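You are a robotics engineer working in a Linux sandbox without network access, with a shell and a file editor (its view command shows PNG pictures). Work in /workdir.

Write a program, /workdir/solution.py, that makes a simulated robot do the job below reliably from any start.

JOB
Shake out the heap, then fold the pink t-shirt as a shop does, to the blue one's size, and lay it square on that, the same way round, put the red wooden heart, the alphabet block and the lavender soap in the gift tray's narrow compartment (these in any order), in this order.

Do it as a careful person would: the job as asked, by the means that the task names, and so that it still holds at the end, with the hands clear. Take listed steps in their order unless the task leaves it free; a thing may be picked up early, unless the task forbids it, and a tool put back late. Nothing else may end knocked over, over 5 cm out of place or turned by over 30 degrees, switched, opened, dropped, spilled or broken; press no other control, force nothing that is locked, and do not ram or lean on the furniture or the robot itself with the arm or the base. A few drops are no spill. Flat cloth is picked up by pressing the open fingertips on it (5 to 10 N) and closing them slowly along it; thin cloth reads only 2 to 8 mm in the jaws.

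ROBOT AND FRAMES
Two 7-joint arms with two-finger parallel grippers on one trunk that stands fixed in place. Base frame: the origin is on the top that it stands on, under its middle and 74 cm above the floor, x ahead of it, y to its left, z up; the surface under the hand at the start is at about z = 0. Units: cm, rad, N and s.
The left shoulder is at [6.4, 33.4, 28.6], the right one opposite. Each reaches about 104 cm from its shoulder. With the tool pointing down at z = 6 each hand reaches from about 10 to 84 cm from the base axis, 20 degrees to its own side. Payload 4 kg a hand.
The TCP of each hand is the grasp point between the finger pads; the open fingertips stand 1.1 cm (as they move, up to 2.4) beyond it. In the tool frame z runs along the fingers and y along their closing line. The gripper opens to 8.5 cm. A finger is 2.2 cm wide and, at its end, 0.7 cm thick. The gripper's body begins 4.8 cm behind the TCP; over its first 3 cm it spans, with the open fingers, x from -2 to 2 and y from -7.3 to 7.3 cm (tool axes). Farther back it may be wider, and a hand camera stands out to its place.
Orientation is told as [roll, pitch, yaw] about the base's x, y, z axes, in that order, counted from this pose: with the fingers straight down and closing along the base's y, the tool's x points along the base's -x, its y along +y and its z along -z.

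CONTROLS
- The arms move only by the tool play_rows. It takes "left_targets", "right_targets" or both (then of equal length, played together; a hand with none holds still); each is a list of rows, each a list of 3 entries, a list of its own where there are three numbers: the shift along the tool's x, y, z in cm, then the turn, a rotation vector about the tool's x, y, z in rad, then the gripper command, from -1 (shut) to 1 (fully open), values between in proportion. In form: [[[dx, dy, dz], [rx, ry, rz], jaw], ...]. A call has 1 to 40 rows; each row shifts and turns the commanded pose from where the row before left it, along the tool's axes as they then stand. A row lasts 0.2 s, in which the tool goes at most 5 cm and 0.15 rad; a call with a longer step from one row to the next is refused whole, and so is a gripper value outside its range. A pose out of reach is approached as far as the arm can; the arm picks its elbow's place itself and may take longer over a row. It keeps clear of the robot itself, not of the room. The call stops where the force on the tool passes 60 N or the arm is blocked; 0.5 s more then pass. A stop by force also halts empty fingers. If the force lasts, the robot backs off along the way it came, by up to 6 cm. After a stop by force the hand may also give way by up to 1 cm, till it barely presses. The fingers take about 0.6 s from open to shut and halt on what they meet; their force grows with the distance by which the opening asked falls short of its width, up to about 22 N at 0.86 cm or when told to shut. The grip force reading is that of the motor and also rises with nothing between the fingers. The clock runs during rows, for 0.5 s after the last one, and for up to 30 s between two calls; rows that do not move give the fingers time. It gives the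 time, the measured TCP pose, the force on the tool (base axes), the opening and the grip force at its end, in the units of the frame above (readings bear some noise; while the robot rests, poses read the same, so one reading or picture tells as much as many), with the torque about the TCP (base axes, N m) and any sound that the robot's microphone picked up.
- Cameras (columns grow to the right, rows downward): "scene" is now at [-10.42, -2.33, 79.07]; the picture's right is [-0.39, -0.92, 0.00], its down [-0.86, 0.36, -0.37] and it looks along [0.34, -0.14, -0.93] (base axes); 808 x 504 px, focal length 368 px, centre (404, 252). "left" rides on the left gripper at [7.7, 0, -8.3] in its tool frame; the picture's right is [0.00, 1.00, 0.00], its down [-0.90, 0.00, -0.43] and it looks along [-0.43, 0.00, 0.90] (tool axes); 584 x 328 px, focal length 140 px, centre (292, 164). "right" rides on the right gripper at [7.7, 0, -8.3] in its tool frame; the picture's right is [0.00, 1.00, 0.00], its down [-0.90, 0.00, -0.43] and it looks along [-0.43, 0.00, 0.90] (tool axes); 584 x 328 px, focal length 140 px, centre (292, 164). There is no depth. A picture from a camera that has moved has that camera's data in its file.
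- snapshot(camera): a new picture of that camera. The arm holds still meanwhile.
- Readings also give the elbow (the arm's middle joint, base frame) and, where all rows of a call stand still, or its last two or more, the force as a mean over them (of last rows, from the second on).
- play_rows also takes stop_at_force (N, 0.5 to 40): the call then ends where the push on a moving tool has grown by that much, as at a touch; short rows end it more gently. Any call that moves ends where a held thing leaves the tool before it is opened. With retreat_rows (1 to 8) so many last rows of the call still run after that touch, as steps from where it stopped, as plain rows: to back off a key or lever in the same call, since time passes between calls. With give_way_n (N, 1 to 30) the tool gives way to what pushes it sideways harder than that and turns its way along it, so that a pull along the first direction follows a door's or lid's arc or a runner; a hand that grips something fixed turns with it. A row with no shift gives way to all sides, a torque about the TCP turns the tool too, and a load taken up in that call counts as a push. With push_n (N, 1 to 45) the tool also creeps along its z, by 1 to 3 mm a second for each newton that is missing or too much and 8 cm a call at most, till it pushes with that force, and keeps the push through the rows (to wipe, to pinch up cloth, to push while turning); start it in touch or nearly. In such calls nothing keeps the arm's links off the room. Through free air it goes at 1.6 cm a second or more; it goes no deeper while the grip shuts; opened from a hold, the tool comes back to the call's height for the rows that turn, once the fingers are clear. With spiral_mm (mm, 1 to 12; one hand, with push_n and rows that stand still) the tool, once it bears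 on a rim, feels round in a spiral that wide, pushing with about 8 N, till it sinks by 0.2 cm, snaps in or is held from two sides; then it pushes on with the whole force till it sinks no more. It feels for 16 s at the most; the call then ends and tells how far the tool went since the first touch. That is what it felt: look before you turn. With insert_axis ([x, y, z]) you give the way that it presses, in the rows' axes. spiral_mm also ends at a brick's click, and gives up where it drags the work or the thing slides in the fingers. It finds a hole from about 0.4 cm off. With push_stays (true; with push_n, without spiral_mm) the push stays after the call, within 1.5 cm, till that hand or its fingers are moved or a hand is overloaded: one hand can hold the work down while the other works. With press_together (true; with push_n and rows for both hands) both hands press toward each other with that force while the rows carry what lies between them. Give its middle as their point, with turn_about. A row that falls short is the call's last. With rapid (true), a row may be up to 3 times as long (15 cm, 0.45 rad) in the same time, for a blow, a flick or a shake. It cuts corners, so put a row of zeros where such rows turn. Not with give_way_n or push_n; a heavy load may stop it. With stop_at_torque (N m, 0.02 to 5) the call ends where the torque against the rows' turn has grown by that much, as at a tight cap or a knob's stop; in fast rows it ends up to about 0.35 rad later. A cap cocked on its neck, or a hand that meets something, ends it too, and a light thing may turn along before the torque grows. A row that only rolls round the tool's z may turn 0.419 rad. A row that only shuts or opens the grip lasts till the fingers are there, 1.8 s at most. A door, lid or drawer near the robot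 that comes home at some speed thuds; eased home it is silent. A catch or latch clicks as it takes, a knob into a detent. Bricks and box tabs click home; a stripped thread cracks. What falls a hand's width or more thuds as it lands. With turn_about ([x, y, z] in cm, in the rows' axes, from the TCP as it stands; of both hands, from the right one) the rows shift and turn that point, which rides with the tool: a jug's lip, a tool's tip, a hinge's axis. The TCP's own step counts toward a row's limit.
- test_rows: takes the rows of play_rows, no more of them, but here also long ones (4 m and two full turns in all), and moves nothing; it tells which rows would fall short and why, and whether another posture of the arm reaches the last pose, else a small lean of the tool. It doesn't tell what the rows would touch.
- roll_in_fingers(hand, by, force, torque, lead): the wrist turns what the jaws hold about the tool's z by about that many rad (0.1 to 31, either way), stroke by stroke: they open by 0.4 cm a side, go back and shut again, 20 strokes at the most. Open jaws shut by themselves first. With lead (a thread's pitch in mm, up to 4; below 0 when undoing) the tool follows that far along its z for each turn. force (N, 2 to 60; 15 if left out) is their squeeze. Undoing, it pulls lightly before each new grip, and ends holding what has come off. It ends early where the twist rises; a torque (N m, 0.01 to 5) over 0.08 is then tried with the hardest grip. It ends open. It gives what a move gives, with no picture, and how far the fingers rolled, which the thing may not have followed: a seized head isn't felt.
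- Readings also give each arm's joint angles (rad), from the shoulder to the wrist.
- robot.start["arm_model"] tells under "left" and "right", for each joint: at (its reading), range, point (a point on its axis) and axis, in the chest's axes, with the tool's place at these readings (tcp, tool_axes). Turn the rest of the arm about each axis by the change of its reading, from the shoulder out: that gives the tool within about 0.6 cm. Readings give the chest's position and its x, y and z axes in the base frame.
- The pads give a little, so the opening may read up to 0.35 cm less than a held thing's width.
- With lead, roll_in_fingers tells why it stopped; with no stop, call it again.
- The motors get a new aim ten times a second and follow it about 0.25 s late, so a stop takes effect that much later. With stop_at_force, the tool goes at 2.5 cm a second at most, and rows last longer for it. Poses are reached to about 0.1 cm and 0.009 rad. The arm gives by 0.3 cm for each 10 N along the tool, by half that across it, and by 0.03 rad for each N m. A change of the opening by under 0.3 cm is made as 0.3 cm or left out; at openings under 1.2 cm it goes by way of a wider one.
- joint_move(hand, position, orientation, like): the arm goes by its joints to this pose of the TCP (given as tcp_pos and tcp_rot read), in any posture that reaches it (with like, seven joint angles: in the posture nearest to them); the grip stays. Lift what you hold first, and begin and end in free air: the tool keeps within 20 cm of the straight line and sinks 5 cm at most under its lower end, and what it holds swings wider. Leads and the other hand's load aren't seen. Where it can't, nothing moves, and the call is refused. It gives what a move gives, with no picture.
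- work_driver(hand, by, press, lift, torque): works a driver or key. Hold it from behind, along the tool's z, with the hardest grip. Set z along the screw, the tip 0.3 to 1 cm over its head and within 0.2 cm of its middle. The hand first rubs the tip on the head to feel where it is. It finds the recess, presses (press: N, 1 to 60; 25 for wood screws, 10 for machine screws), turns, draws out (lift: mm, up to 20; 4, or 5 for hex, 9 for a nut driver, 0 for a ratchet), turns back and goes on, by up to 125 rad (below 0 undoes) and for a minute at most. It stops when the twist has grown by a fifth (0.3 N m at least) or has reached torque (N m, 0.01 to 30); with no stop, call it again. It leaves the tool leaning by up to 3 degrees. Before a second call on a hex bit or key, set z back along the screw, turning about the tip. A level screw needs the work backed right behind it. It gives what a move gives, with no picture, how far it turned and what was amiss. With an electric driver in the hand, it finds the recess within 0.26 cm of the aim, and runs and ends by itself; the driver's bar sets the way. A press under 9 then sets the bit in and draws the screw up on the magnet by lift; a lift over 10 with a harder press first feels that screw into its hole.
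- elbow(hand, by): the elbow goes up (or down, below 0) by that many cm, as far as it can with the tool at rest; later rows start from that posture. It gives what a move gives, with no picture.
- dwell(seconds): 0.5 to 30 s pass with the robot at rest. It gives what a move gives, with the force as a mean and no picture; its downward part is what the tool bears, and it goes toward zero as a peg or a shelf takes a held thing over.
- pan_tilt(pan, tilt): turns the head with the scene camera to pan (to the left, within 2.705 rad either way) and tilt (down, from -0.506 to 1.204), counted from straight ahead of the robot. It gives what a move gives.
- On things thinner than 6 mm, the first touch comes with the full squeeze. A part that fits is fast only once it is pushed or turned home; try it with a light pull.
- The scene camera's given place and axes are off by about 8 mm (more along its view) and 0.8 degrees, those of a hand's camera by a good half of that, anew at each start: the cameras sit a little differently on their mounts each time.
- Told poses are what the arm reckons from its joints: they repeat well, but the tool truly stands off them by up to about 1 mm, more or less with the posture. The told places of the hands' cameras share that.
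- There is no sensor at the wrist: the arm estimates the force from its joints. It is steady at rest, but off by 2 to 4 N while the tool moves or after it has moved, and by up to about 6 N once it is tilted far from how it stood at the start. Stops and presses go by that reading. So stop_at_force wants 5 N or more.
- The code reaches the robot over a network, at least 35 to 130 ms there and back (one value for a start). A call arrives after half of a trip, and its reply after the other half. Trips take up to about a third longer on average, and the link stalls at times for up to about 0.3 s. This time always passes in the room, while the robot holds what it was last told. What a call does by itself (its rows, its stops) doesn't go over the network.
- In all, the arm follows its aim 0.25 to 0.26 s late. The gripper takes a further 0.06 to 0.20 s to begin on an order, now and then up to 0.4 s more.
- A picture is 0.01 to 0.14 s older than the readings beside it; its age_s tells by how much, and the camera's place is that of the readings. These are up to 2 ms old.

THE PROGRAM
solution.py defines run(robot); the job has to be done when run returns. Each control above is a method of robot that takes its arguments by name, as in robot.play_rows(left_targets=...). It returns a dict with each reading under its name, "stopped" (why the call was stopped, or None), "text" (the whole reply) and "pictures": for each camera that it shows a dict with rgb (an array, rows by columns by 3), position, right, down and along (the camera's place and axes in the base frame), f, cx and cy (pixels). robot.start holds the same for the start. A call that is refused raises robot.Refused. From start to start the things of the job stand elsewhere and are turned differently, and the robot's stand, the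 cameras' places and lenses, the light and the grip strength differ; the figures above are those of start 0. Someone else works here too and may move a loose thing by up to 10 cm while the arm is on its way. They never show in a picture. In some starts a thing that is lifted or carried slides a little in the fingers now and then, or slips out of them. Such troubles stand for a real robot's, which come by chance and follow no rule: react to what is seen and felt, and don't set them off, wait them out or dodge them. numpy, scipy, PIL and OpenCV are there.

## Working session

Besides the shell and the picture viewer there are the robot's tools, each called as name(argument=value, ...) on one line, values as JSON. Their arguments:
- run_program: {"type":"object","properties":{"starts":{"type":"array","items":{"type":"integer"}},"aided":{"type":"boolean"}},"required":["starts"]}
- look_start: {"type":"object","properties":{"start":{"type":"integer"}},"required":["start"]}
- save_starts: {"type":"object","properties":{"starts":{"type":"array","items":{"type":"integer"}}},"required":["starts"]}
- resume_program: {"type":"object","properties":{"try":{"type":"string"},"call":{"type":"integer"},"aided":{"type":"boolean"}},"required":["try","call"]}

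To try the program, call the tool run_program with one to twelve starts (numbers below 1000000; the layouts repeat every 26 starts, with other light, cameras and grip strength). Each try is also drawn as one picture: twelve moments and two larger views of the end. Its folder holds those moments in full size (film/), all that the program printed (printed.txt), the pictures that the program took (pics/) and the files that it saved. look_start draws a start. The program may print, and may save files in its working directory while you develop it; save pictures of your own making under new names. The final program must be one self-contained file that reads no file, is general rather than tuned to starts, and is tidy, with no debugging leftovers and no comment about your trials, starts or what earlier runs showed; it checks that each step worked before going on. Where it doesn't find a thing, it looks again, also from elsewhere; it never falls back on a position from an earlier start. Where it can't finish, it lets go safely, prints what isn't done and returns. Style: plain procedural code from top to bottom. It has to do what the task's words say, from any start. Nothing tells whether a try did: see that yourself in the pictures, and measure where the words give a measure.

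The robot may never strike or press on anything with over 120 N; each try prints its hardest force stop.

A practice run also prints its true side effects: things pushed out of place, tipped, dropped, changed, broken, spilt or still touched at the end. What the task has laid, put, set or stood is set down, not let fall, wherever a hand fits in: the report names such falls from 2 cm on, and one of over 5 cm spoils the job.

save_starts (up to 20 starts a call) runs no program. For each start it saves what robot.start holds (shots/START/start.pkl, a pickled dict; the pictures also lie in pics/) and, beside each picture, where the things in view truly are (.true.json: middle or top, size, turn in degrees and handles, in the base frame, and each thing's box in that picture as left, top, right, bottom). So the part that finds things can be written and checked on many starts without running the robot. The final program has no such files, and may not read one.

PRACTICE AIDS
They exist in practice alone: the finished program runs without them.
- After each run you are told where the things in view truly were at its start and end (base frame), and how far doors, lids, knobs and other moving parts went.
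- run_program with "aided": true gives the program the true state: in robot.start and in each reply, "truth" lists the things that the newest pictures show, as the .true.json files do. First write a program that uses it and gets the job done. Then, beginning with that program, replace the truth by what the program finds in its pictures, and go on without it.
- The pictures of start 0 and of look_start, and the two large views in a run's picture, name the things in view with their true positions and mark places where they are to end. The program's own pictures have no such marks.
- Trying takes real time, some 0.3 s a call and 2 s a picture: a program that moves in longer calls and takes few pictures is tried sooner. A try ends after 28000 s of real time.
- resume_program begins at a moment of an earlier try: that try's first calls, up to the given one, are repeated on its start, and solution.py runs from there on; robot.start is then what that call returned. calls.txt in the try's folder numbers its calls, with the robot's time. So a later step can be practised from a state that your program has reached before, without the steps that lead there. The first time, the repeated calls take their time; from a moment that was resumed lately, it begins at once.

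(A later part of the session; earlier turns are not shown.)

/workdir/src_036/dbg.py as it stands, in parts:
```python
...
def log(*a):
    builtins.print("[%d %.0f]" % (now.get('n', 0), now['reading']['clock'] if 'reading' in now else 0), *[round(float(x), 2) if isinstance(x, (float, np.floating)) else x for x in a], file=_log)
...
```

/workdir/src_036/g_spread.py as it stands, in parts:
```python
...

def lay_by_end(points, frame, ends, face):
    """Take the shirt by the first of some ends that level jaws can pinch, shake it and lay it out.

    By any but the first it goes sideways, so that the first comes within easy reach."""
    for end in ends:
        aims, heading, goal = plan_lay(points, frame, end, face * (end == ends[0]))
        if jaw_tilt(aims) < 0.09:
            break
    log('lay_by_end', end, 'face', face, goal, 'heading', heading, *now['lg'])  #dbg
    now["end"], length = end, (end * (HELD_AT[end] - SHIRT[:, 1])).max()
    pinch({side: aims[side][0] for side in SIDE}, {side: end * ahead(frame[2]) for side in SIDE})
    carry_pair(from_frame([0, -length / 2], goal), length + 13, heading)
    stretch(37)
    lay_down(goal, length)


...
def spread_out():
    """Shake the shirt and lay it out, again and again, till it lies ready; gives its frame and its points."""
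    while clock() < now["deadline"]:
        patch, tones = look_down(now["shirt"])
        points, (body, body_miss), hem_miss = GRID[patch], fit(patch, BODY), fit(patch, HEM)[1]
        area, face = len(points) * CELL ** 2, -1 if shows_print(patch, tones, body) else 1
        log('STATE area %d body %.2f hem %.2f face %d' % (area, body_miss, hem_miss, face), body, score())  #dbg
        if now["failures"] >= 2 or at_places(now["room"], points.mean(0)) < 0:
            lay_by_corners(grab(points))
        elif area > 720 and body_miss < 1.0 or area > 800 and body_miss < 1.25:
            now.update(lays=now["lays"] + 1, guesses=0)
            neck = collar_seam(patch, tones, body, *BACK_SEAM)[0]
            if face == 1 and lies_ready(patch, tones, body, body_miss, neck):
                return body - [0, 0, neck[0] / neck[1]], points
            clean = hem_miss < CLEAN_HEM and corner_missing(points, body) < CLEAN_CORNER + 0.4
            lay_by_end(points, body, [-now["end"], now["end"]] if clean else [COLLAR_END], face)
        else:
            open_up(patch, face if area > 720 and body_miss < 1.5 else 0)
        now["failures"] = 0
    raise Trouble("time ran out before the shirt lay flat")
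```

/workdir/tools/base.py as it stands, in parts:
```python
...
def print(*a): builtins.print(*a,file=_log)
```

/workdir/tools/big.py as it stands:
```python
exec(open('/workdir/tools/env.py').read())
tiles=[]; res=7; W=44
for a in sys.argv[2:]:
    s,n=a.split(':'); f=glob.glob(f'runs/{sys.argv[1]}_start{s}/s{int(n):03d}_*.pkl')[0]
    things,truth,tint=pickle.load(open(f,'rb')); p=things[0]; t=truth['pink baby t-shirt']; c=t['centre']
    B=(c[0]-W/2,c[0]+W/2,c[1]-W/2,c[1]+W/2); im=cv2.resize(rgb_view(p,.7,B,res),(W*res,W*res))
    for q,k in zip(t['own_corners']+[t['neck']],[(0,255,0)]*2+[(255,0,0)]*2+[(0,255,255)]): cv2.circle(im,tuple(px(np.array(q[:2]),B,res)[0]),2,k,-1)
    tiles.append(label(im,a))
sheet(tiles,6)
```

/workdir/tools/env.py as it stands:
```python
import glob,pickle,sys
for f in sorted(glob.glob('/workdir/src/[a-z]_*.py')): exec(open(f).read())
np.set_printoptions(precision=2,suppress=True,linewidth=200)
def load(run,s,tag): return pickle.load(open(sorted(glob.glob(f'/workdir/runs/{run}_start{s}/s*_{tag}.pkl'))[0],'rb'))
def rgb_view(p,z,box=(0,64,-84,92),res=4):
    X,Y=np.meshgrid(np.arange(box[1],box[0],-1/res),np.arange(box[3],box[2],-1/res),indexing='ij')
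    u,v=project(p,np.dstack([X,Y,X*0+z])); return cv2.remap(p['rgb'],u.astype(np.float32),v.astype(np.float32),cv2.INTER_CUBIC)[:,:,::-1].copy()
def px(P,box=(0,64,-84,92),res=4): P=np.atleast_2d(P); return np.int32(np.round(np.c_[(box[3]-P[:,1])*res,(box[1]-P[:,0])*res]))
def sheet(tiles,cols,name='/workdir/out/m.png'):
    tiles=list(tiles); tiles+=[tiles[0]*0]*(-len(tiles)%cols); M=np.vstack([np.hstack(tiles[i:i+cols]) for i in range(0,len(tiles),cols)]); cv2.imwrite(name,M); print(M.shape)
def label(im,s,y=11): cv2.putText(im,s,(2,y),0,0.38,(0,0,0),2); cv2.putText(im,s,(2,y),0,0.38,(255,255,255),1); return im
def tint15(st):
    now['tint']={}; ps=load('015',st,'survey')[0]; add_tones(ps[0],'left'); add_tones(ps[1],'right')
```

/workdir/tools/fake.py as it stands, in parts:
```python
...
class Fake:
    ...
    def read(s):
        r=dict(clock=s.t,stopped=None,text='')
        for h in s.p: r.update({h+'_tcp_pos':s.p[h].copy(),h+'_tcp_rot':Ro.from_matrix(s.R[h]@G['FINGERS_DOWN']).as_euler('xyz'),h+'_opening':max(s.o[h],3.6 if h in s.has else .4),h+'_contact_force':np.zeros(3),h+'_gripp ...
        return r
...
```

```bash
cd /workdir; awk -F'[[ ]' '$2>=182 && $2<=200' runs/037_start129/log.txt | cut -c1-220; awk -F'[[ ]' '$2>=155 && $2<=176' runs/027_start45/log.txt | cut -c1-220; grep -h TROUBLE runs/027_*/log.txt runs/037_*/log.txt | sed -E 's/^\[[0-9 ]+\] TROUBLE //' | cut -c1-90 | sort | uniq -c | sort -rn; for s in 107 110 118 128; do echo == $s; grep -E "STATE|ready|GUESS|lay_by_end|span|rope|TROUBLE" runs/037_start$s/log.txt | sed -E 's/^\[[0-9]+ /[/; s/STATE area /A/; s/ \[[^]]*\]//g; s/ top.*//; s/strain.*//; s/heading.*//; s/ready\? //; s/lay_by_end/L/' | cut -c1-100 | tr '\n' ';' | sed 's/;\[[0-9]*\] /; /g' | cut -c1-3000; echo; done
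```

```text
[182 347] FOLDED [35.5  4.8  0. ] [16.1 34.4] 0.93 10.08 open 0.54 top 2.4
[182 347] pair 1.35 [18.   9.8  1.   1.6  0.  -0.2  0. ] [19.2 -1.4  1.   4.8  0.  -0.4  0. ] tilt 0.21
[188 357] pinched tilt [ 2.5 16.7] l:[20.4  9.9  1.7] F[-1.7  1.6 -0.4] o0.29 j3 -0.43 r:[21.5 -0.9  2.1] F[ 2.1  0.8 -1.8] o0.04 j3 -1.07
[193 364] pinched tilt [ 2.6 16.2] l:[20.3  9.9  1.7] F[-1.8  1.8 -0.1] o0.29 j3 -0.43 r:[21.9 -0.7  2.4] F[ 0.4  0.4 -2.8] o0.15 j3 -1.06
[194 366] TROUBLE folding the pink a pinch took no cloth
[194 366] at l:[23.8  9.9  9.9] F[0.7 0.9 0. ] o1.81 j3 -1.11 r:[25.1 -0.6 10.7] F[-1.4  1.3 -2.2] o1.77 j3 -1.09
[200 378] STATE area 526 body 1.82 hem 1.20 face 1 [19.1  9.5 -0.1] open 0.54 top 2.4
[200 378] GUESS none
[155 272] pinched tilt [ 0.3 -0.3] l:[20.4  9.1  1.4] F[-1.2 -1.4  0.2] o0.32 j3 -0.17 r:[42.7 16.7  1.1] F[ 0.6 -0.3  0. ] o0.27 j3 -0.06
[156 275] turned l:[20.4  4.4  1.2] F[-0.5  0.1  1.2] o0.32 j3 -0.19 r:[42.9 -2.9  1.3] F[ 0.4 -0.4  0. ] o0.27 j3 -0.07
[159 282] FOLDED [35.2 -0.9  0. ] [15.2 34. ] 0.97 9.91 open 0.54 top 2.5
[159 282] pair 1.68 [18.2  4.2  1.   1.6 -0.   0.1  0. ] [18.5 -6.2  1.   4.7  0.  -0.1  0. ] tilt 0.27
[165 291] pinched tilt [18.5 22. ] l:[20.1  4.1  2.1] F[-1.9 -0.6  0. ] o0.2 j3 -0.72 r:[20.1 -6.   2.2] F[-0.6 -2.5 -0.9] o0.03 j3 -0.76
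[170 298] pinched tilt [18.7 27.4] l:[20.1  4.1  2. ] F[-1.9 -0.6  0. ] o0.2 j3 -0.72 r:[20.6 -6.1  2.7] F[-2.2 -2.4 -0.1] o0.0 j3 -0.85
[171 301] TROUBLE folding the pink a pinch took no cloth
[171 301] at l:[23.5  4.  10.3] F[-1.1  0.2 -0.1] o1.8 j3 -0.95 r:[23.9 -6.  10.6] F[-1.3 -1.5  0.1] o1.8 j3 -0.91
     20 folding the pink the pink shirt does not lie square on the blue one
      6 folding the pink time ran out before the shirt lay flat
      4 putting the boar the board is not in sight
      2 folding the pink a pinch took no cloth
      2 folding the pink a fold came out askew
      1 putting the soap stopped in row 21 (right hand): the held thing left the tool; the command
      1 putting the soap stopped in row 13 (left hand): the held thing left the tool; the commande
      1 putting the hear stopped in row 4 (right hand): the held thing left the tool; the commande
      1 putting the hear stopped in row 19 (left hand): the held thing left the tool; the commande
      1 putting the hear stopped in row 13 (right hand): the held thing left the tool; the command
      1 folding the pink the pink shirt's collar is not in the middle
      1 folding the pink stopped in row 2 (right hand): the force on the tool passed its limit at 
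      1 folding the pink a hand fell short by 38 cm
== 107
[54] rope right hang 25.0; A308 body 2.01 hem 1.08 face 1 open 0.31; rope left hang 37.0; span 42.34 3.7; A738 body 1.49 hem 0.19 face 1 open 0.75; GUESS clean; L -1 face 1 ; span 25.05 6.2; A872 body 0.35 hem 0.20 face 1 open 0.87; miss 0.35 rough 3.24 sleeves -16.36 15.64 corner 0.41 neck leeway 0.0; L 1 face 1 ; span 26.44 12.6; A945 body 0.46 hem 0.20 face 1 open 0.98; miss 0.46 rough 2.75 sleeves -20.18 20.14 corner -0.06 neck leeway 0.0; TROUBLE folding the pink the pink shirt does not lie square on the blue one; A374 body 2.23 hem 1.42 face -1 open 0.30; rope left hang 14; rope right hang 40.0; span 41.22 6.0; A562 body 1.74 hem 1.02 face 1 open 0.59; GUESS sleeves; span 38.61 7.9; A626 body 1.53 hem 0.33 face 1 open 0.63; GUESS clean; L -1 face 0 ; span 24.29 7.3; A880 body 0.47 hem 0.23 face -1 open 0.90; L 1 face -1 ; span 26.61 6.6; A889 body 0.76 hem 0.72 face 1 open 0.91; miss 0.76 rough 3.46 sleeves -22.1 17.4 corner 4.08 neck leeway 0.0; L 1 face 1 ; span 23.87 6.3; A926 body 0.51 hem 0.33 face 1 open 0.95; miss 0.51 rough 2.98 sleeves -20.79 19.36 corner 1.96 neck leeway 0.17; TROUBLE folding the pink the pink shirt does not lie square on the blue one; A370 body 2.22 hem 1.51 face -1 open 0.30; rope left hang 14; rope right hang 39.0; span 42.47 4.0; A665 body 1.48 hem 1.02 face 1 open 0.69; GUESS sleeves; span 42.12 6.2; A662 body 1.57 hem 0.36 face 1 open 0.69; GUESS clean; L -1 face 0 ; span 25.04 9.9; A868 body 0.42 hem 0.18 face -1 open 0.88; L 1 face -1 ; span 25.21 9.8; A836 body 1.09 hem 1.04 face 1 open 0.85; miss 1.09 rough 4.92 sleeves -22.17 15.55 corner 4.19 neck leeway 0.5; L 1 face 1 ; span 26.31 8.6; A839 body 1.10 hem 0.99 face 1 open 0.86; miss 1.1 rough 4.74 sleeves -20.11 16.52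 corner 4.85 neck leeway 0.67; L 1 face 1 ; span 25.07 9.9; A846 body 1.09 hem 0.99 face 1 open 0.87; miss 1.09 rough 5.16 sleeves -20.99 15.26 corner 4.9 neck leeway 0.83; L 1 face 1 ; span 23.86 7.5; TROUBLE folding the pink time ran out before the shirt lay flat;

== 110
[61] rope right hang 14.0; A216 body 2.35 hem 1.84 face 1 open 0.20; rope left hang 28.0; span 34.71 6.3; A418 body 1.91 hem 0.85 face 1 open 0.45; rope left hang 31.0; span 42.8 4.8; A629 body 1.63 hem 0.93 face -1 open 0.67; GUESS sleeves; span 42.86 4.6; A657 body 1.57 hem 0.42 face 1 open 0.69; GUESS clean; L -1 face 0 ; span 23.87 8.0; A874 body 0.42 hem 0.22 face 1 open 0.90; miss 0.42 rough 2.95 sleeves -16.4 14.94 corner 0.88 neck leeway 0.0; L 1 face 1 ; span 25.14 9.3; A917 body 0.42 hem 0.23 face 1 open 0.95; miss 0.42 rough 3.06 sleeves -21.35 18.74 corner 1.18 neck leeway 0.0; L 1 face 1 ; span 24.97 7.5; A925 body 0.35 hem 0.24 face 1 open 0.95; miss 0.35 rough 2.74 sleeves -21.28 19.57 corner 1.16 neck leeway 0.0; L -1 face 1 ; span 25.02 8.7; A863 body 0.52 hem 0.33 face 1 open 0.90; miss 0.52 rough 2.93 sleeves -17.06 14.67 corner 1.62 neck leeway 0.0; L 1 face 1 ; span 24.99 9.3; A901 body 0.50 hem 0.22 face 1 open 0.94; miss 0.5 rough 2.8 sleeves -18.19 19.41 corner 1.48 neck leeway 0.17; TROUBLE folding the pink the pink shirt's collar is not in the middle; A341 body 2.24 hem 1.58 face 1 open 0.27; rope left hang 14; rope right hang 40.0; span 40.48 6.6; A673 body 1.36 hem 0.99 face -1 open 0.71; GUESS sleeves; span 42.3 3.7; A638 body 1.68 hem 0.43 face 1 open 0.67; GUESS clean; L -1 face 0 ; span 23.7 6.8; A876 body 0.46 hem 0.21 face 1 open 0.90; miss 0.46 rough 2.71 sleeves -15.28 15.97 corner 0.42 neck leeway 0.33; L 1 face 1 ; span 25.26 9.5; A918 body 0.33 hem 0.30 face 1 open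 0.97; miss 0.33 rough 2.99 sleeves -19.92 20.71 corner 0.71 neck leeway 0.5; TROUBLE folding the pink the pink shirt does not lie square on the blue one; A370 body 2.13 hem 1.29 face -1 open 0.30; rope left hang 14; rope right hang 40.0; span 42.54 8.3; TROUBLE folding the pink stopped in row 2 (right hand): the force on the tool passed its limit;

== 118
[60] rope right hang 19.0; A265 body 2.27 hem 1.53 face 1 open 0.28; rope left hang 40.0; span 42.28 4.1; A644 body 1.59 hem 0.90 face -1 open 0.67; GUESS sleeves; span 42.84 7.1; A652 body 1.54 hem 0.35 face 1 open 0.69; GUESS clean; L -1 face 0 ; span 29.74 7.3; A869 body 0.41 hem 0.19 face 1 open 0.89; miss 0.41 rough 3.23 sleeves -15.49 16.01 corner -0.23 neck leeway 0.0; L 1 face 1 ; span 23.99 7.2; A896 body 0.40 hem 0.29 face 1 open 0.94; miss 0.4 rough 3.11 sleeves -21.01 17.24 corner 1.43 neck leeway 0.0; TROUBLE folding the pink the pink shirt does not lie square on the blue one; A360 body 2.20 hem 1.35 face 1 open 0.30; rope left hang 14; rope right hang 40.0; span 38.81 8.0; A582 body 1.71 hem 1.09 face 1 open 0.61; GUESS sleeves; span 39.34 6.9; A637 body 1.63 hem 0.33 face 1 open 0.67; GUESS clean; L -1 face 0 ; span 24.59 6.5; A868 body 0.40 hem 0.23 face 1 open 0.90; miss 0.4 rough 3.57 sleeves -17.68 18.82 corner 0.74 neck leeway 0.0; L 1 face 1 ; span 26.44 8.3; A915 body 0.39 hem 0.30 face 1 open 0.95; miss 0.39 rough 3.16 sleeves -21.28 20.11 corner 1.08 neck leeway 0.0; TROUBLE folding the pink a hand fell short by 38 cm; A715 body 1.07 hem 0.91 face 1 open 0.74; GUESS none; rope right hang 36.0; span 40.52 8.7; A551 body 1.89 hem 1.24 face 1 open 0.59; GUESS none; rope right hang 34.25; span 42.56 5.1; A668 body 1.50 hem 0.99 face 1 open 0.71; GUESS sleeves; span 42.95 3.3; A653 body 1.64 hem 0.23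 face 1 open 0.68; GUESS clean; L -1 face 0 ; span 24.69 6.1; A901 body 0.34 hem 0.26 face 1 open 0.93; miss 0.34 rough 3.13 sleeves -20.68 19.07 corner 1.47 neck leeway 0.17; L 1 face 1 ; span 25.31 10.2; A911 body 0.49 hem 0.19 face 1 open 0.96; miss 0.49 rough 2.99 sleeves -21.49 19.26 corner 1.39 neck leeway 0.33; L 1 face 1 ; span 24.98 9.6; A904 body 0.49 hem 0.25 face 1 open 0.94; miss 0.49 rough 3.07 sleeves -20.97 19.99 corner 1.68 neck leeway 0.5; L -1 face 1 ; span 24.15 6.1; A878 body 0.37 hem 0.23 face 1 open 0.90; miss 0.37 rough 3.09 sleeves -17.42 15.19 corner 0.28 neck leeway 0.67; TROUBLE putting the soap stopped in row 13 (left hand): the held thing left the tool; the com; TROUBLE putting the hear stopped in row 19 (left hand): the held thing left the tool; the com;

== 128
[54] rope left hang 14; A215 body 2.37 hem 1.81 face 1 open 0.23; rope right hang 39.75; span 37.45 9.4; A508 body 1.79 hem 0.80 face 1 open 0.53; GUESS none; rope left hang 14; rope right hang 39.25; span 33.11 8.1; A461 body 2.00 hem 0.99 face 1 open 0.49; GUESS none; rope left hang 14; rope right hang 24.25; span 32.29 10.0; rope left hang 14; rope right hang 38.5; span 33.73 8.0; A671 body 1.37 hem 0.75 face 1 open 0.70; GUESS pit; L -1 face 0 ; span 26.45 7.1; A867 body 0.57 hem 0.25 face 1 open 0.90; miss 0.57 rough 2.68 sleeves -14.33 20.23 corner 0.8 neck leeway 0.0; L 1 face 1 ; span 27.84 10.7; A911 body 0.37 hem 0.24 face 1 open 0.95; miss 0.37 rough 2.7 sleeves -19.62 21.01 corner 0.66 neck leeway 0.0; TROUBLE putting the hear stopped in row 13 (right hand): the held thing left the tool; the com; TROUBLE putting the hear stopped in row 4 (right hand): the held thing left the tool; the comm;
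```

```bash
cd /workdir; for s in 110 118; do grep -E "place|STATE|ready" runs/037_start$s/log.txt | grep -B1 -E "place|ready" | grep -v '^--' | sed -E 's/STATE area //; s/ready\? //; s/leeway.*//' | cut -c1-110 | paste - - | head -12; done; python3 - <<'E'
import glob,re
for d in sorted(glob.glob('/workdir/runs/027_*')+glob.glob('/workdir/runs/037_*')):
    L=open(d+'/log.txt').read().split('\n')
    for i,l in enumerate(L):
        if 'FOLDED' in l and re.search(r' 3\d\.?\d? ?\] 0',l) and 'pair' in L[i+1]:
            t=float(L[i+1].split('tilt')[1]); 
            if t>0.07: print(d[-7:],L[i+1].split('pair')[1][:22],t,re.findall(r'o([\d.]+) j3',L[i+2]))
E
grep -E "STATE" runs/037_start107/log.txt | tail -6 | cut -c1-100; grep place runs/037_start107/log.txt; python3 tools/big.py 037 $(grep -E "STATE" runs/037_start107/log.txt | tail -5 | sed -E 's/^\[([0-9]+).*/107:\1/')
```

```text
[53 107] place [20.4 -5.   0. ] 0.0	[164 307] 874 body 0.42 hem 0.22 face 1 [ 33.9 -21.1   1.6] open 0.90 top 3.0
[164 307] miss 0.42 rough 2.95 sleeves -16.4 14.94 corner 0.88 neck [-1.2 30.9] 	[181 342] 917 body 0.42 hem 0.23 face 1 [18.7 -6.1  0. ] open 0.95 top 2.4
[181 342] miss 0.42 rough 3.06 sleeves -21.35 18.74 corner 1.18 neck [-2.5 31.2] 	[198 375] 925 body 0.35 hem 0.24 face 1 [32.5 11.7 -1.5] open 0.95 top 1.8
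[198 375] miss 0.35 rough 2.74 sleeves -21.28 19.57 corner 1.16 neck [-2.  31.2] 	[215 412] 863 body 0.52 hem 0.33 face 1 [20.3 -5.9  0.1] open 0.90 top 2.9
[215 412] miss 0.52 rough 2.93 sleeves -17.06 14.67 corner 1.62 neck [-1.5 30.9] 	[232 443] 901 body 0.50 hem 0.22 face 1 [18.9 -5.7  0.1] open 0.94 top 2.1
[232 443] miss 0.5 rough 2.8 sleeves -18.19 19.41 corner 1.48 neck [-1.5 31.2] 	[366 721] 876 body 0.46 hem 0.21 face 1 [ 33.9 -20.4   1.6] open 0.90 top 3.1
[366 721] miss 0.46 rough 2.71 sleeves -15.28 15.97 corner 0.42 neck [ 1.2 31.2] 	[383 758] 918 body 0.33 hem 0.30 face 1 [18.5 -5.  -0.1] open 0.97 top 1.6
[383 758] miss 0.33 rough 2.99 sleeves -19.92 20.71 corner 0.71 neck [ 0.5 30.7] 	
[39 86] place [20.4 10.   0. ] 0.0	[119 222] 869 body 0.41 hem 0.19 face 1 [34.8 25.7 -1.6] open 0.89 top 3.7
[119 222] miss 0.41 rough 3.23 sleeves -15.49 16.01 corner -0.23 neck [-0.2 30.9] 	[135 256] 896 body 0.40 hem 0.29 face 1 [19.6  8.7  0. ] open 0.94 top 2.9
[135 256] miss 0.4 rough 3.11 sleeves -21.01 17.24 corner 1.43 neck [-1.8 30.4] 	[269 516] 868 body 0.40 hem 0.23 face 1 [34.9 26.6 -1.6] open 0.90 top 2.7
[269 516] miss 0.4 rough 3.57 sleeves -17.68 18.82 corner 0.74 neck [-1.2 31.4] 	[287 550] 915 body 0.39 hem 0.30 face 1 [19.5  8.3  0.1] open 0.95 top 1.6
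[287 550] miss 0.39 rough 3.16 sleeves -21.28 20.11 corner 1.08 neck [-0.5 30.7] 	[409 776] 901 body 0.34 hem 0.26 face 1 [35.6 26.8 -1.6] open 0.93 top 2.4
[409 776] miss 0.34 rough 3.13 sleeves -20.68 19.07 corner 1.47 neck [-2.8 31.7] 	[426 811] 911 body 0.49 hem 0.19 face 1 [18.9  9.1 -0. ] open 0.96 top 1.8
[426 811] miss 0.49 rough 2.99 sleeves -21.49 19.26 corner 1.39 neck [-3.  30.9] 	[443 844] 904 body 0.49 hem 0.25 face 1 [35.7 -6.9  1.6] open 0.94 top 2.0
[443 844] miss 0.49 rough 3.07 sleeves -20.97 19.99 corner 1.68 neck [ 0.2 27.7] 	[459 883] 878 body 0.37 hem 0.23 face 1 [20.7 10.8  0. ] open 0.90 top 3.2
[459 883] miss 0.37 rough 3.09 sleeves -17.42 15.19 corner 0.28 neck [-1.2 30.9] 	
start37  1.69 [18.5  6.1  1.   0.27 ['0.25', '0.25']
start37  0.64 [18.5  3.   1.   0.08 ['0.25', '0.36']
start38  1.53 [17.8  5.5  1.   0.28 ['0.33', '0.2']
start45  1.68 [18.2  4.2  1.   0.27 ['0.2', '0.03']
start46  0.64 [18.2  9.2  1.   0.08 ['0.33', '0.37']
start53  1.51 [17.5  2.8  1.   0.26 ['0.2', '0.29']
start80  0.73 [ 19.2 -12.5   1 0.09 ['0.31', '0.36']
start80  1.18 [ 19.5 -14.7   1 0.21 ['0.36', '0.23']
start93  0.94 [19.  22.4  1.   0.15 ['0.28', '0.33']
tart104  0.67 [ 19.8 -10.3   1 0.09 ['0.33', '0.33']
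tart107  1.49 [18.2  1.2  1.   0.26 ['0.23', '0.39']
tart107  0.74 [18.  -0.1  1.   0.11 ['0.37', '0.28']
tart110  0.8 [18.5 -0.8  1.    0.11 ['0.4', '0.37']
tart110  1.61 [18.  -0.3  1.   0.26 ['0.25', '0.37']
tart114  0.63 [18.5 -8.6  1.   0.08 ['0.25', '0.32']
tart117  1.05 [ 19.8 -13.4   1 0.18 ['0.28', '0.28']
tart125  0.94 [ 19.7 -11.9   1 0.14 ['0.31', '0.31']
tart129  1.35 [18.   9.8  1.   0.21 ['0.29', '0.04']
[388 757] STATE area 665 body 1.48 hem 1.02 face 1 [ 38.2 -18.1   1.9] open 0.69 top 1.8
[407 788] STATE area 662 body 1.57 hem 0.36 face 1 [36.9  7.8 -1.7] open 0.69 top 2.1
[425 822] STATE area 868 body 0.42 hem 0.18 face -1 [ 35.2 -19.9   1.6] open 0.88 top 3.3
[442 857] STATE area 836 body 1.09 hem 1.04 face 1 [20.2 -4.2 -0.1] open 0.85 top 3.2
[460 889] STATE area 839 body 1.10 hem 0.99 face 1 [18.8 -5.2  0. ] open 0.86 top 3.3
[477 919] STATE area 846 body 1.09 hem 0.99 face 1 [18.9 -6.   0. ] open 0.87 top 2.9
[49 93] place [20.4 -4.   0. ] 0.0
(308, 1848, 3)
```

View /workdir/out/m.png

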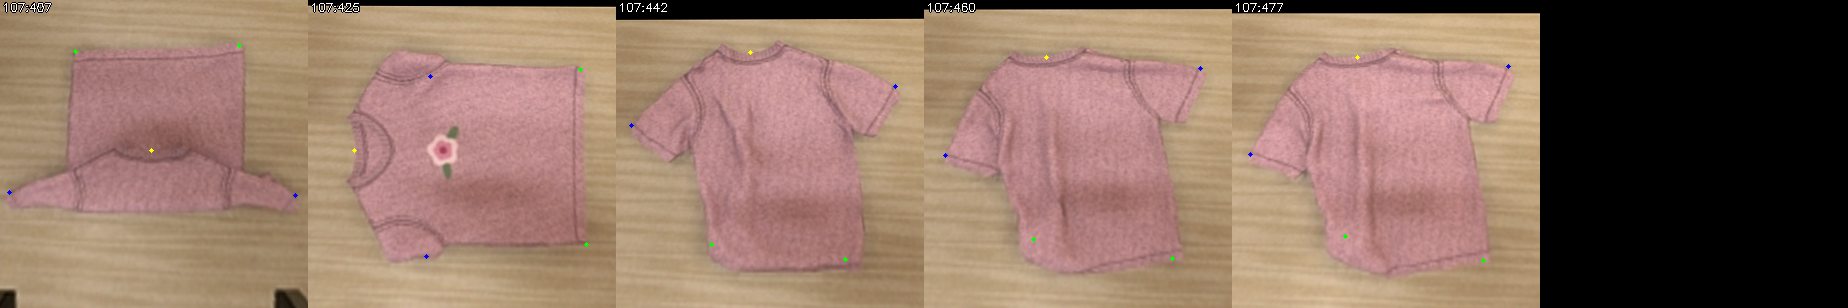

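```bash
cd /workdir; wc -l src/*.py; cat src/a_head.py src/b_move.py
```

```text
   63 src/a_head.py
  287 src/b_move.py
  124 src/c_see.py
  121 src/d_table.py
   30 src/dbg.py
  119 src/e_grip.py
  138 src/f_shape.py
  240 src/g_spread.py
  148 src/h_fold.py
   66 src/i_board.py
   67 src/j_find.py
  101 src/k_items.py
   62 src/z_run.py
 1566 total
"""Shake out the pink t-shirt, fold it, lay it on the blue one and fill the tray's narrow compartment.

Lengths are in cm and angles in rad, in the base frame. A frame on the table is (x, y, heading);
within it a point is (to the right, ahead). A shirt's frame has its origin in the middle of the
hem and heads toward the collar.
"""
import itertools

import cv2
import numpy as np
from scipy import ndimage
from scipy.spatial.distance import cdist
from scipy.spatial.transform import Rotation

SIDE = {"left": 1, "right": -1}
OTHER = {"left": "right", "right": "left"}
SHOULDER = {side: np.array([6.0, 33.0 * sign, 28.6]) for side, sign in SIDE.items()}
UPPER_ARM, FOREARM, HAND = 42.1, 31.4, 33.35  # the hand counts from the wrist to the shut fingertips
TIP = 2.4                                     # shut fingertips beyond the TCP
OPEN, PINCH_OPENING = 8.5, 4.0
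UP = np.array([0.0, 0.0, 1.0])
FINGERS_DOWN = np.diag([-1.0, 1.0, -1.0])
CORNERS = np.array([(-1, -1), (1, -1), (1, 1), (-1, 1)])
TIME_FOR_SHIRT = 2400.0                       # s

now = {}  # the robot, its last readings, the hands' aims and what is known of the table


class Trouble(Exception):
    """A step did not go as it should."""


# ---------------------------------------------------------------- geometry

def unit(v):
    v = np.asarray(v, float)
    return v / max(np.linalg.norm(v), 1e-9)


def wrap(angle, period=2 * np.pi):
    return (angle + period / 2) % period - period / 2


def bearing(v):
    return np.arctan2(v[1], v[0])


def ahead(heading):
    return np.array([np.cos(heading), np.sin(heading)])


def across(heading):
    return np.array([np.sin(heading), -np.cos(heading)])


def from_frame(points, frame):
    return frame[:2] + np.asarray(points, float) @ [across(frame[2]), ahead(frame[2])]


def to_frame(points, frame):
    return (np.asarray(points, float) - frame[:2]) @ np.c_[across(frame[2]), ahead(frame[2])]


# ---------------------------------------------------------------- moving the hands
# A hand's aim is [x, y, z of the fingertips, yaw, lean x, lean y, opening]. At yaw pi the jaws close
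# along y and the camera is on the far side; the lean is the way, and the angle, that the wrist tilts.

def call(name, **arguments):
    try:
        reply = getattr(now["robot"], name)(**arguments)
    except now["robot"].Refused as refusal:
        raise Trouble(refusal)
    if "left_tcp_pos" in reply:
        now["reading"] = reply
    return reply


def reading(side, name):
    return np.array(now["reading"][side + "_" + name])


def clock():
    return now["reading"]["clock"]


def holds(side, least=0.1):
    return now["aim"][side][6] == 0 and reading(side, "opening") > least


def measured_pose(side):
    turn = Rotation.from_euler("xyz", reading(side, "tcp_rot")).as_matrix()
    return reading(side, "tcp_pos"), turn @ FINGERS_DOWN


def fingertips(side):
    position, axes = measured_pose(side)
    return position + TIP * axes[:, 2]


def jaw(opening):
    return float(np.clip(2 * opening / OPEN - 1, -1, 1))


def wrist_way(lean):
    angle = np.linalg.norm(lean)
    return np.r_[unit(lean) * np.sin(angle), np.cos(angle)]


def natural_yaw(side, wrist):
    return np.pi + bearing(wrist - SHOULDER[side])


def nearest_x(side, y, radius):
    """The least x at which a place keeps a given distance from the upright through a shoulder."""
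    return SHOULDER[side][0] + np.sqrt(max(radius ** 2 - (y - SHOULDER[side][1]) ** 2, 0))


def kept_in_reach(side, aim):
    """An aim moved forward as far as needed: high up, the wrist cannot come near the shoulder."""
    return np.r_[max(aim[0], nearest_x(side, aim[1], np.interp(aim[2], [32, 44], [0, 32]))), aim[1:]]


def tool_axes(way, yaw):
    tilt = unit(np.cross(UP, way)) * np.arccos(np.clip(way[2], -1, 1))
    return (Rotation.from_rotvec(tilt) * Rotation.from_rotvec(UP * yaw)).as_matrix() @ FINGERS_DOWN


def reachable_axes(side, aim, outward=0.0):
    """Tool axes for an aim, leaned and turned back as far as the arm's joints need it."""
    tip, lean = aim[:3], aim[4:6] + [0, SIDE[side] * outward]
    for _ in range(3):
        wrist = tip + HAND * wrist_way(lean)
        missing = nearest_x(side, wrist[1], np.interp(wrist[2], [36, 53], [24.9, 35])) - wrist[0]
        lean = lean + [max(missing, 0) / HAND, 0]
    way, back = wrist_way(lean), SHOULDER[side] - tip
    length, back = np.linalg.norm(back), unit(back)
    least = min((length ** 2 + HAND ** 2 - 70.0 ** 2) / (2 * length * HAND), 1.0)
    if way @ back < least:
        way = back * least + unit(way - back * (way @ back)) * np.sqrt(1 - least ** 2)
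    natural = natural_yaw(side, tip + HAND * way)
    return tool_axes(way, np.clip(aim[3], natural - 2.9, natural + 2.9))


def arm_spheres(side, aim, axes):
    """Middles and radii of spheres that cover an arm, with some room to spare."""
    tip, (x, y, z) = aim[:3], axes.T
    shoulder, wrist = SHOULDER[side], tip - HAND * z
    span, line = np.linalg.norm(wrist - shoulder), unit(wrist - shoulder)
    along = min((UPPER_ARM ** 2 - FOREARM ** 2 + span ** 2) / (2 * span), UPPER_ARM)
    elbow = shoulder + line * along + unit(UP - line * line[2]) * np.sqrt(UPPER_ARM ** 2 - along ** 2)
    knuckle = y * (aim[6] / 3 + 3)
    links = [((*(shoulder - 25 * UP), 5.6), (*shoulder, 5.6)), ((*shoulder, 5.6), (*elbow, 7.0)),
             ((*elbow, 7.0), (*wrist, 5.6)), ((*wrist, 5.6), (*(tip - 17 * z), 5.4)),
             ((*(tip - 17 * z), 4.6), (*(tip - 9 * z), 4.6)),
             ((*(tip - 7 * z - knuckle), 2.0), (*(tip - 7 * z + knuckle), 2.0)),
             ((*(tip - 11 * z), 2.6), (*(tip - 11 * z + 7.7 * x), 2.6))]
    spheres = np.vstack([np.linspace(*link, 9) for link in links])
    return spheres[:, :3], spheres[:, 3]


def leftmost():
    """How far to the left a hand may go: only so far beyond the tray is the room known to be free."""
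    return now["pile"][1] + 22 if "pile" in now else 46


def clear_axes(aims, moving):
    """Tool axes for both hands, the moving ones leaned apart till the arms clear each other.

    Also gives the lean that this took and the overlap that is left."""
    best, most = None, {"left": max((leftmost() + 5 - aims["left"][1]) / HAND - aims["left"][5], 0), "right": 1}
    for outward in np.arange(0, 0.61, 0.04):
        axes = {side: reachable_axes(side, aims[side], min(outward, most[side]) * (side in moving)) for side in SIDE}
        (a, a_radii), (b, b_radii) = (arm_spheres(side, aims[side], axes[side]) for side in SIDE)
        overlap = max(0.0, -(cdist(a, b) - a_radii[:, None] - b_radii).min())
        if best is None or overlap < best[2] - 0.02:
            best = axes, outward, overlap
        if overlap == 0:
            break
    return best


def lift_needed(aim, axes, sweep=(0, 0)):
    """How far a hand must rise at an aim, and on a sweep through it, to clear what is on the table."""
    x, y, z = axes.T
    points = aim[:3] + np.vstack([CORNERS @ [1.1 * x, (aim[6] / 2 + 0.5) * y],
                                  CORNERS @ [2 * x, (aim[6] / 3 + 4.5) * y] - 6.5 * z,
                                  CORNERS @ [2 * x, 2 * y] + 7.7 * x - 9.2 * z])
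    places = points[:, :2] + np.linspace(-1, 1, 7)[:, None, None] * sweep
    return max((at_places(now["height"], places) - points[:, 2]).max(), 0)


def planned_axes(plan):
    """As clear_axes, for aims of one hand or both; an empty hand with no aim counts as out of the way."""
    away = {side: np.array([40, 75 * sign, 30, np.pi, 0, 0, 0]) for side, sign in SIDE.items()}
    return clear_axes({side: plan.get(side, now["aim"][side] if holds(side) else away[side]) for side in SIDE}, plan)


def strain(plan):
    """How badly aims for one hand or both suit the arms."""
    axes, _, total = planned_axes(plan)
    for side, aim in plan.items():
        total += Rotation.from_matrix(tool_axes(wrist_way(aim[4:6]), aim[3]).T @ axes[side]).magnitude()
        total += 0.04 * abs(aim[3] - natural_yaw(side, aim[:3])) + 0.2 * lift_needed(aim, axes[side])
    return total


def jaw_tilt(plan):
    """How far from level the fingertips stand at the first aims of a plan; tilted jaws miss flat cloth."""
    axes = planned_axes({side: aims[0] for side, aims in plan.items()})[0]
    return max(abs(axes[side][2, 1]) for side in plan)


def aim_at(xy, z, closing, lean=(0, 0)):
    """The aim of a shut hand whose jaws close along a heading."""
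    return np.r_[xy, z, closing + np.pi / 2, lean, 0]


def easiest(plans, handicap=0.0):
    """Of plans that each list aims for one hand or both, the easiest for the arms; later ones may bear a handicap.

    A hand may be turned half round throughout. Gives the plan's number, its aims and their strain."""
    best = None
    for number, plan in enumerate(plans):
        turns = [[turn for turn in np.pi * np.arange(-3, 4)
                  if abs(aims[0][3] + turn - natural_yaw(side, aims[0][:3])) < 2.7] for side, aims in plan.items()]
        for choice in itertools.product(*turns):
            turned = {side: np.array(plan[side]) + np.eye(7)[3] * turn for side, turn in zip(plan, choice)}
            total = (np.mean([strain(dict(zip(turned, aims))) for aims in zip(*turned.values())])
                     + 3 * jaw_tilt(turned) + handicap * number)
            if best is None or total < best[2]:
                best = number, turned, total
    if best is None:
        raise Trouble("the hands cannot take hold there")
    return best


def to(xy=None, z=None, yaw=None, lean=None, opening=None, rows=1):
    """A waypoint; what is left out stays as it is."""
    x, y = (None, None) if xy is None else xy
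    lean_x, lean_y = (None, None) if lean is None else lean
    return np.array([x, y, z, yaw, lean_x, lean_y, opening], float), rows


def rows_between(start, end, opening, count):
    turn = Rotation.from_matrix(start[1].T @ end[1]).as_rotvec() / count
    rows = []
    for k in range(count):
        axes = start[1] @ Rotation.from_rotvec(turn * k).as_matrix()
        rows.append([(axes.T @ (end[0] - start[0]) / count).tolist(), turn.tolist(), jaw(opening)])
    return rows


def move(paths, step=4.5, may_stop=False, **options):
    """Play waypoints for one hand or for both together, over what is in their way; gives why it stopped."""
    aims = dict(now["aim"])
    most = clear_axes(aims, paths)[2] + 4
    poses = {side: measured_pose(side) for side in paths}
    rows = {side: [] for side in paths}
    for waypoints in zip(*paths.values()):
        starts = {side: aims[side] for side in paths}
        ways = {side: np.nan_to_num(waypoint - aims[side]) for side, (waypoint, _) in zip(paths, waypoints)}
        count = int(np.ceil(max([least for _, least in waypoints]
                                + [np.linalg.norm(way[:3]) / step * 1.04 for way in ways.values()]
                                + [np.linalg.norm(way[3:6]) / 0.135 for way in ways.values()])))
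        for share in np.linspace(0, 1, count + 1)[1:]:
            aims.update({s: kept_in_reach(s, starts[s] + share * ways[s]) for s in paths})
            axes, _, overlap = clear_axes(aims, paths)
            if overlap > 1: now['overlap'] = max(now.get('overlap', 0), overlap)  #dbg
            if overlap > most:
                raise Trouble("the arms would meet")
            tips = {s: aims[s][:3] + UP * lift_needed(aims[s], axes[s], ways[s][:2] / count) for s in paths}
            nexts = {s: (tips[s] - TIP * axes[s][:, 2], axes[s]) for s in paths}
            parts = max(max(np.linalg.norm(nexts[s][0] - poses[s][0]) / (step * 1.05), 0.5,
                            Rotation.from_matrix(poses[s][1].T @ axes[s]).magnitude() / 0.148) for s in paths)
            for side in paths:
                rows[side] += rows_between(poses[side], nexts[side], aims[side][6], int(np.ceil(parts)))
            poses = nexts
    for first in range(0, len(rows[side]), 40):
        stopped = call("play_rows", **{s + "_targets": rows[s][first:first + 40] for s in paths}, **options)["stopped"]
        if stopped:
            break
    short = max(np.linalg.norm(fingertips(side) - tips[side]) for side in paths)
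    for side in paths:
        now["aim"][side] = np.r_[fingertips(side) if stopped or short > 2.0 else tips[side], aims[side][3:]]
    if 'overlap' in now: log('overlap', now.pop('overlap'))  #dbg
    if stopped and not may_stop or not stopped and short > 1.0: log('SHORT', short, [(s, reading(s, 'elbow'), np.round(reading(s, 'joint angles'), 2).tolist(), fingertips(s)) for s in SIDE], now['reading']['text'][:300])  #dbg
    if stopped and not may_stop or not stopped and short > 2.0:
        raise Trouble(stopped or "a hand fell short by %.0f cm" % short)
    return stopped


def lower(side):
    """Lower a hand till it touches or is as low as it may be there; gives how far above that it stopped."""
    aim = now["aim"][side] * [1, 1, 0, 1, 1, 1, 1]
    move({side: [to(z=0)]}, may_stop=True, stop_at_force=7)
    return fingertips(side)[2] - lift_needed(aim, measured_pose(side)[1])


def rise(side, z):
    """A waypoint straight up to at least a height."""
    return to(z=max(now["aim"][side][2], z))


def parted(places):
    """Places for both hands, drawn apart sideways so that the arms can pass each other."""
    gap = max(26 - places["left"][1] + places["right"][1], 0) / 2
    return {side: places[side][:2] + [0, sign * gap] for side, sign in SIDE.items()}


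def travel(goals, z):
    """Raise empty hands to a height and take them to waypoints; two pass each other well apart."""
    paths = {side: [rise(side, z), goal] for side, goal in goals.items()}
    if len(goals) == 2:
        starts, ends = parted(now["aim"]), parted({side: goal[0] for side, goal in goals.items()})
        for side, (goal, _) in goals.items():
            paths[side][1:1] = [to(starts[side]), (np.r_[ends[side], goal[2:]], 1)]
    move(paths)


def aside(side, *places, z=30.0):
    """The waypoint at which an empty hand is up and out of the way of places."""
    y = SIDE[side] * max([15] + [SIDE[side] * place[1] + 27 for place in places])
    return to([42, min(y, leftmost())], z, np.pi, (0, 0), PINCH_OPENING)


def step_aside(side, *places, z=30.0):
    travel({side: aside(side, *places, z=z)}, 14)


def nearer_hand(place):
    return "left" if place[1] > 0 else "right"


def take_posture():
    """Bring both arms into their working posture, high over the table with the elbows up."""
    waiting = ["right", "left", "right"]
    for side in waiting:
        aim = np.array([44.0, 30.0 * SIDE[side], 38.0, np.pi, 0, 0, OPEN])
        if np.linalg.norm(fingertips(side) - aim[:3]) > 0.5 or side not in now["aim"]:
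            try:
                call("joint_move", hand=side, position=(aim[:3] + TIP * UP).tolist(), orientation=[0, 0, np.pi],
                     like=[0.08, 0.2, 0, 1.3, 0, 1.6, -0.08])
            except Trouble:
                continue
        now["aim"][side] = aim
    if len(now["aim"]) < 2:
        raise Trouble("an arm does not reach its working posture")
    move({side: [to(opening=OPEN)] for side in SIDE})
```

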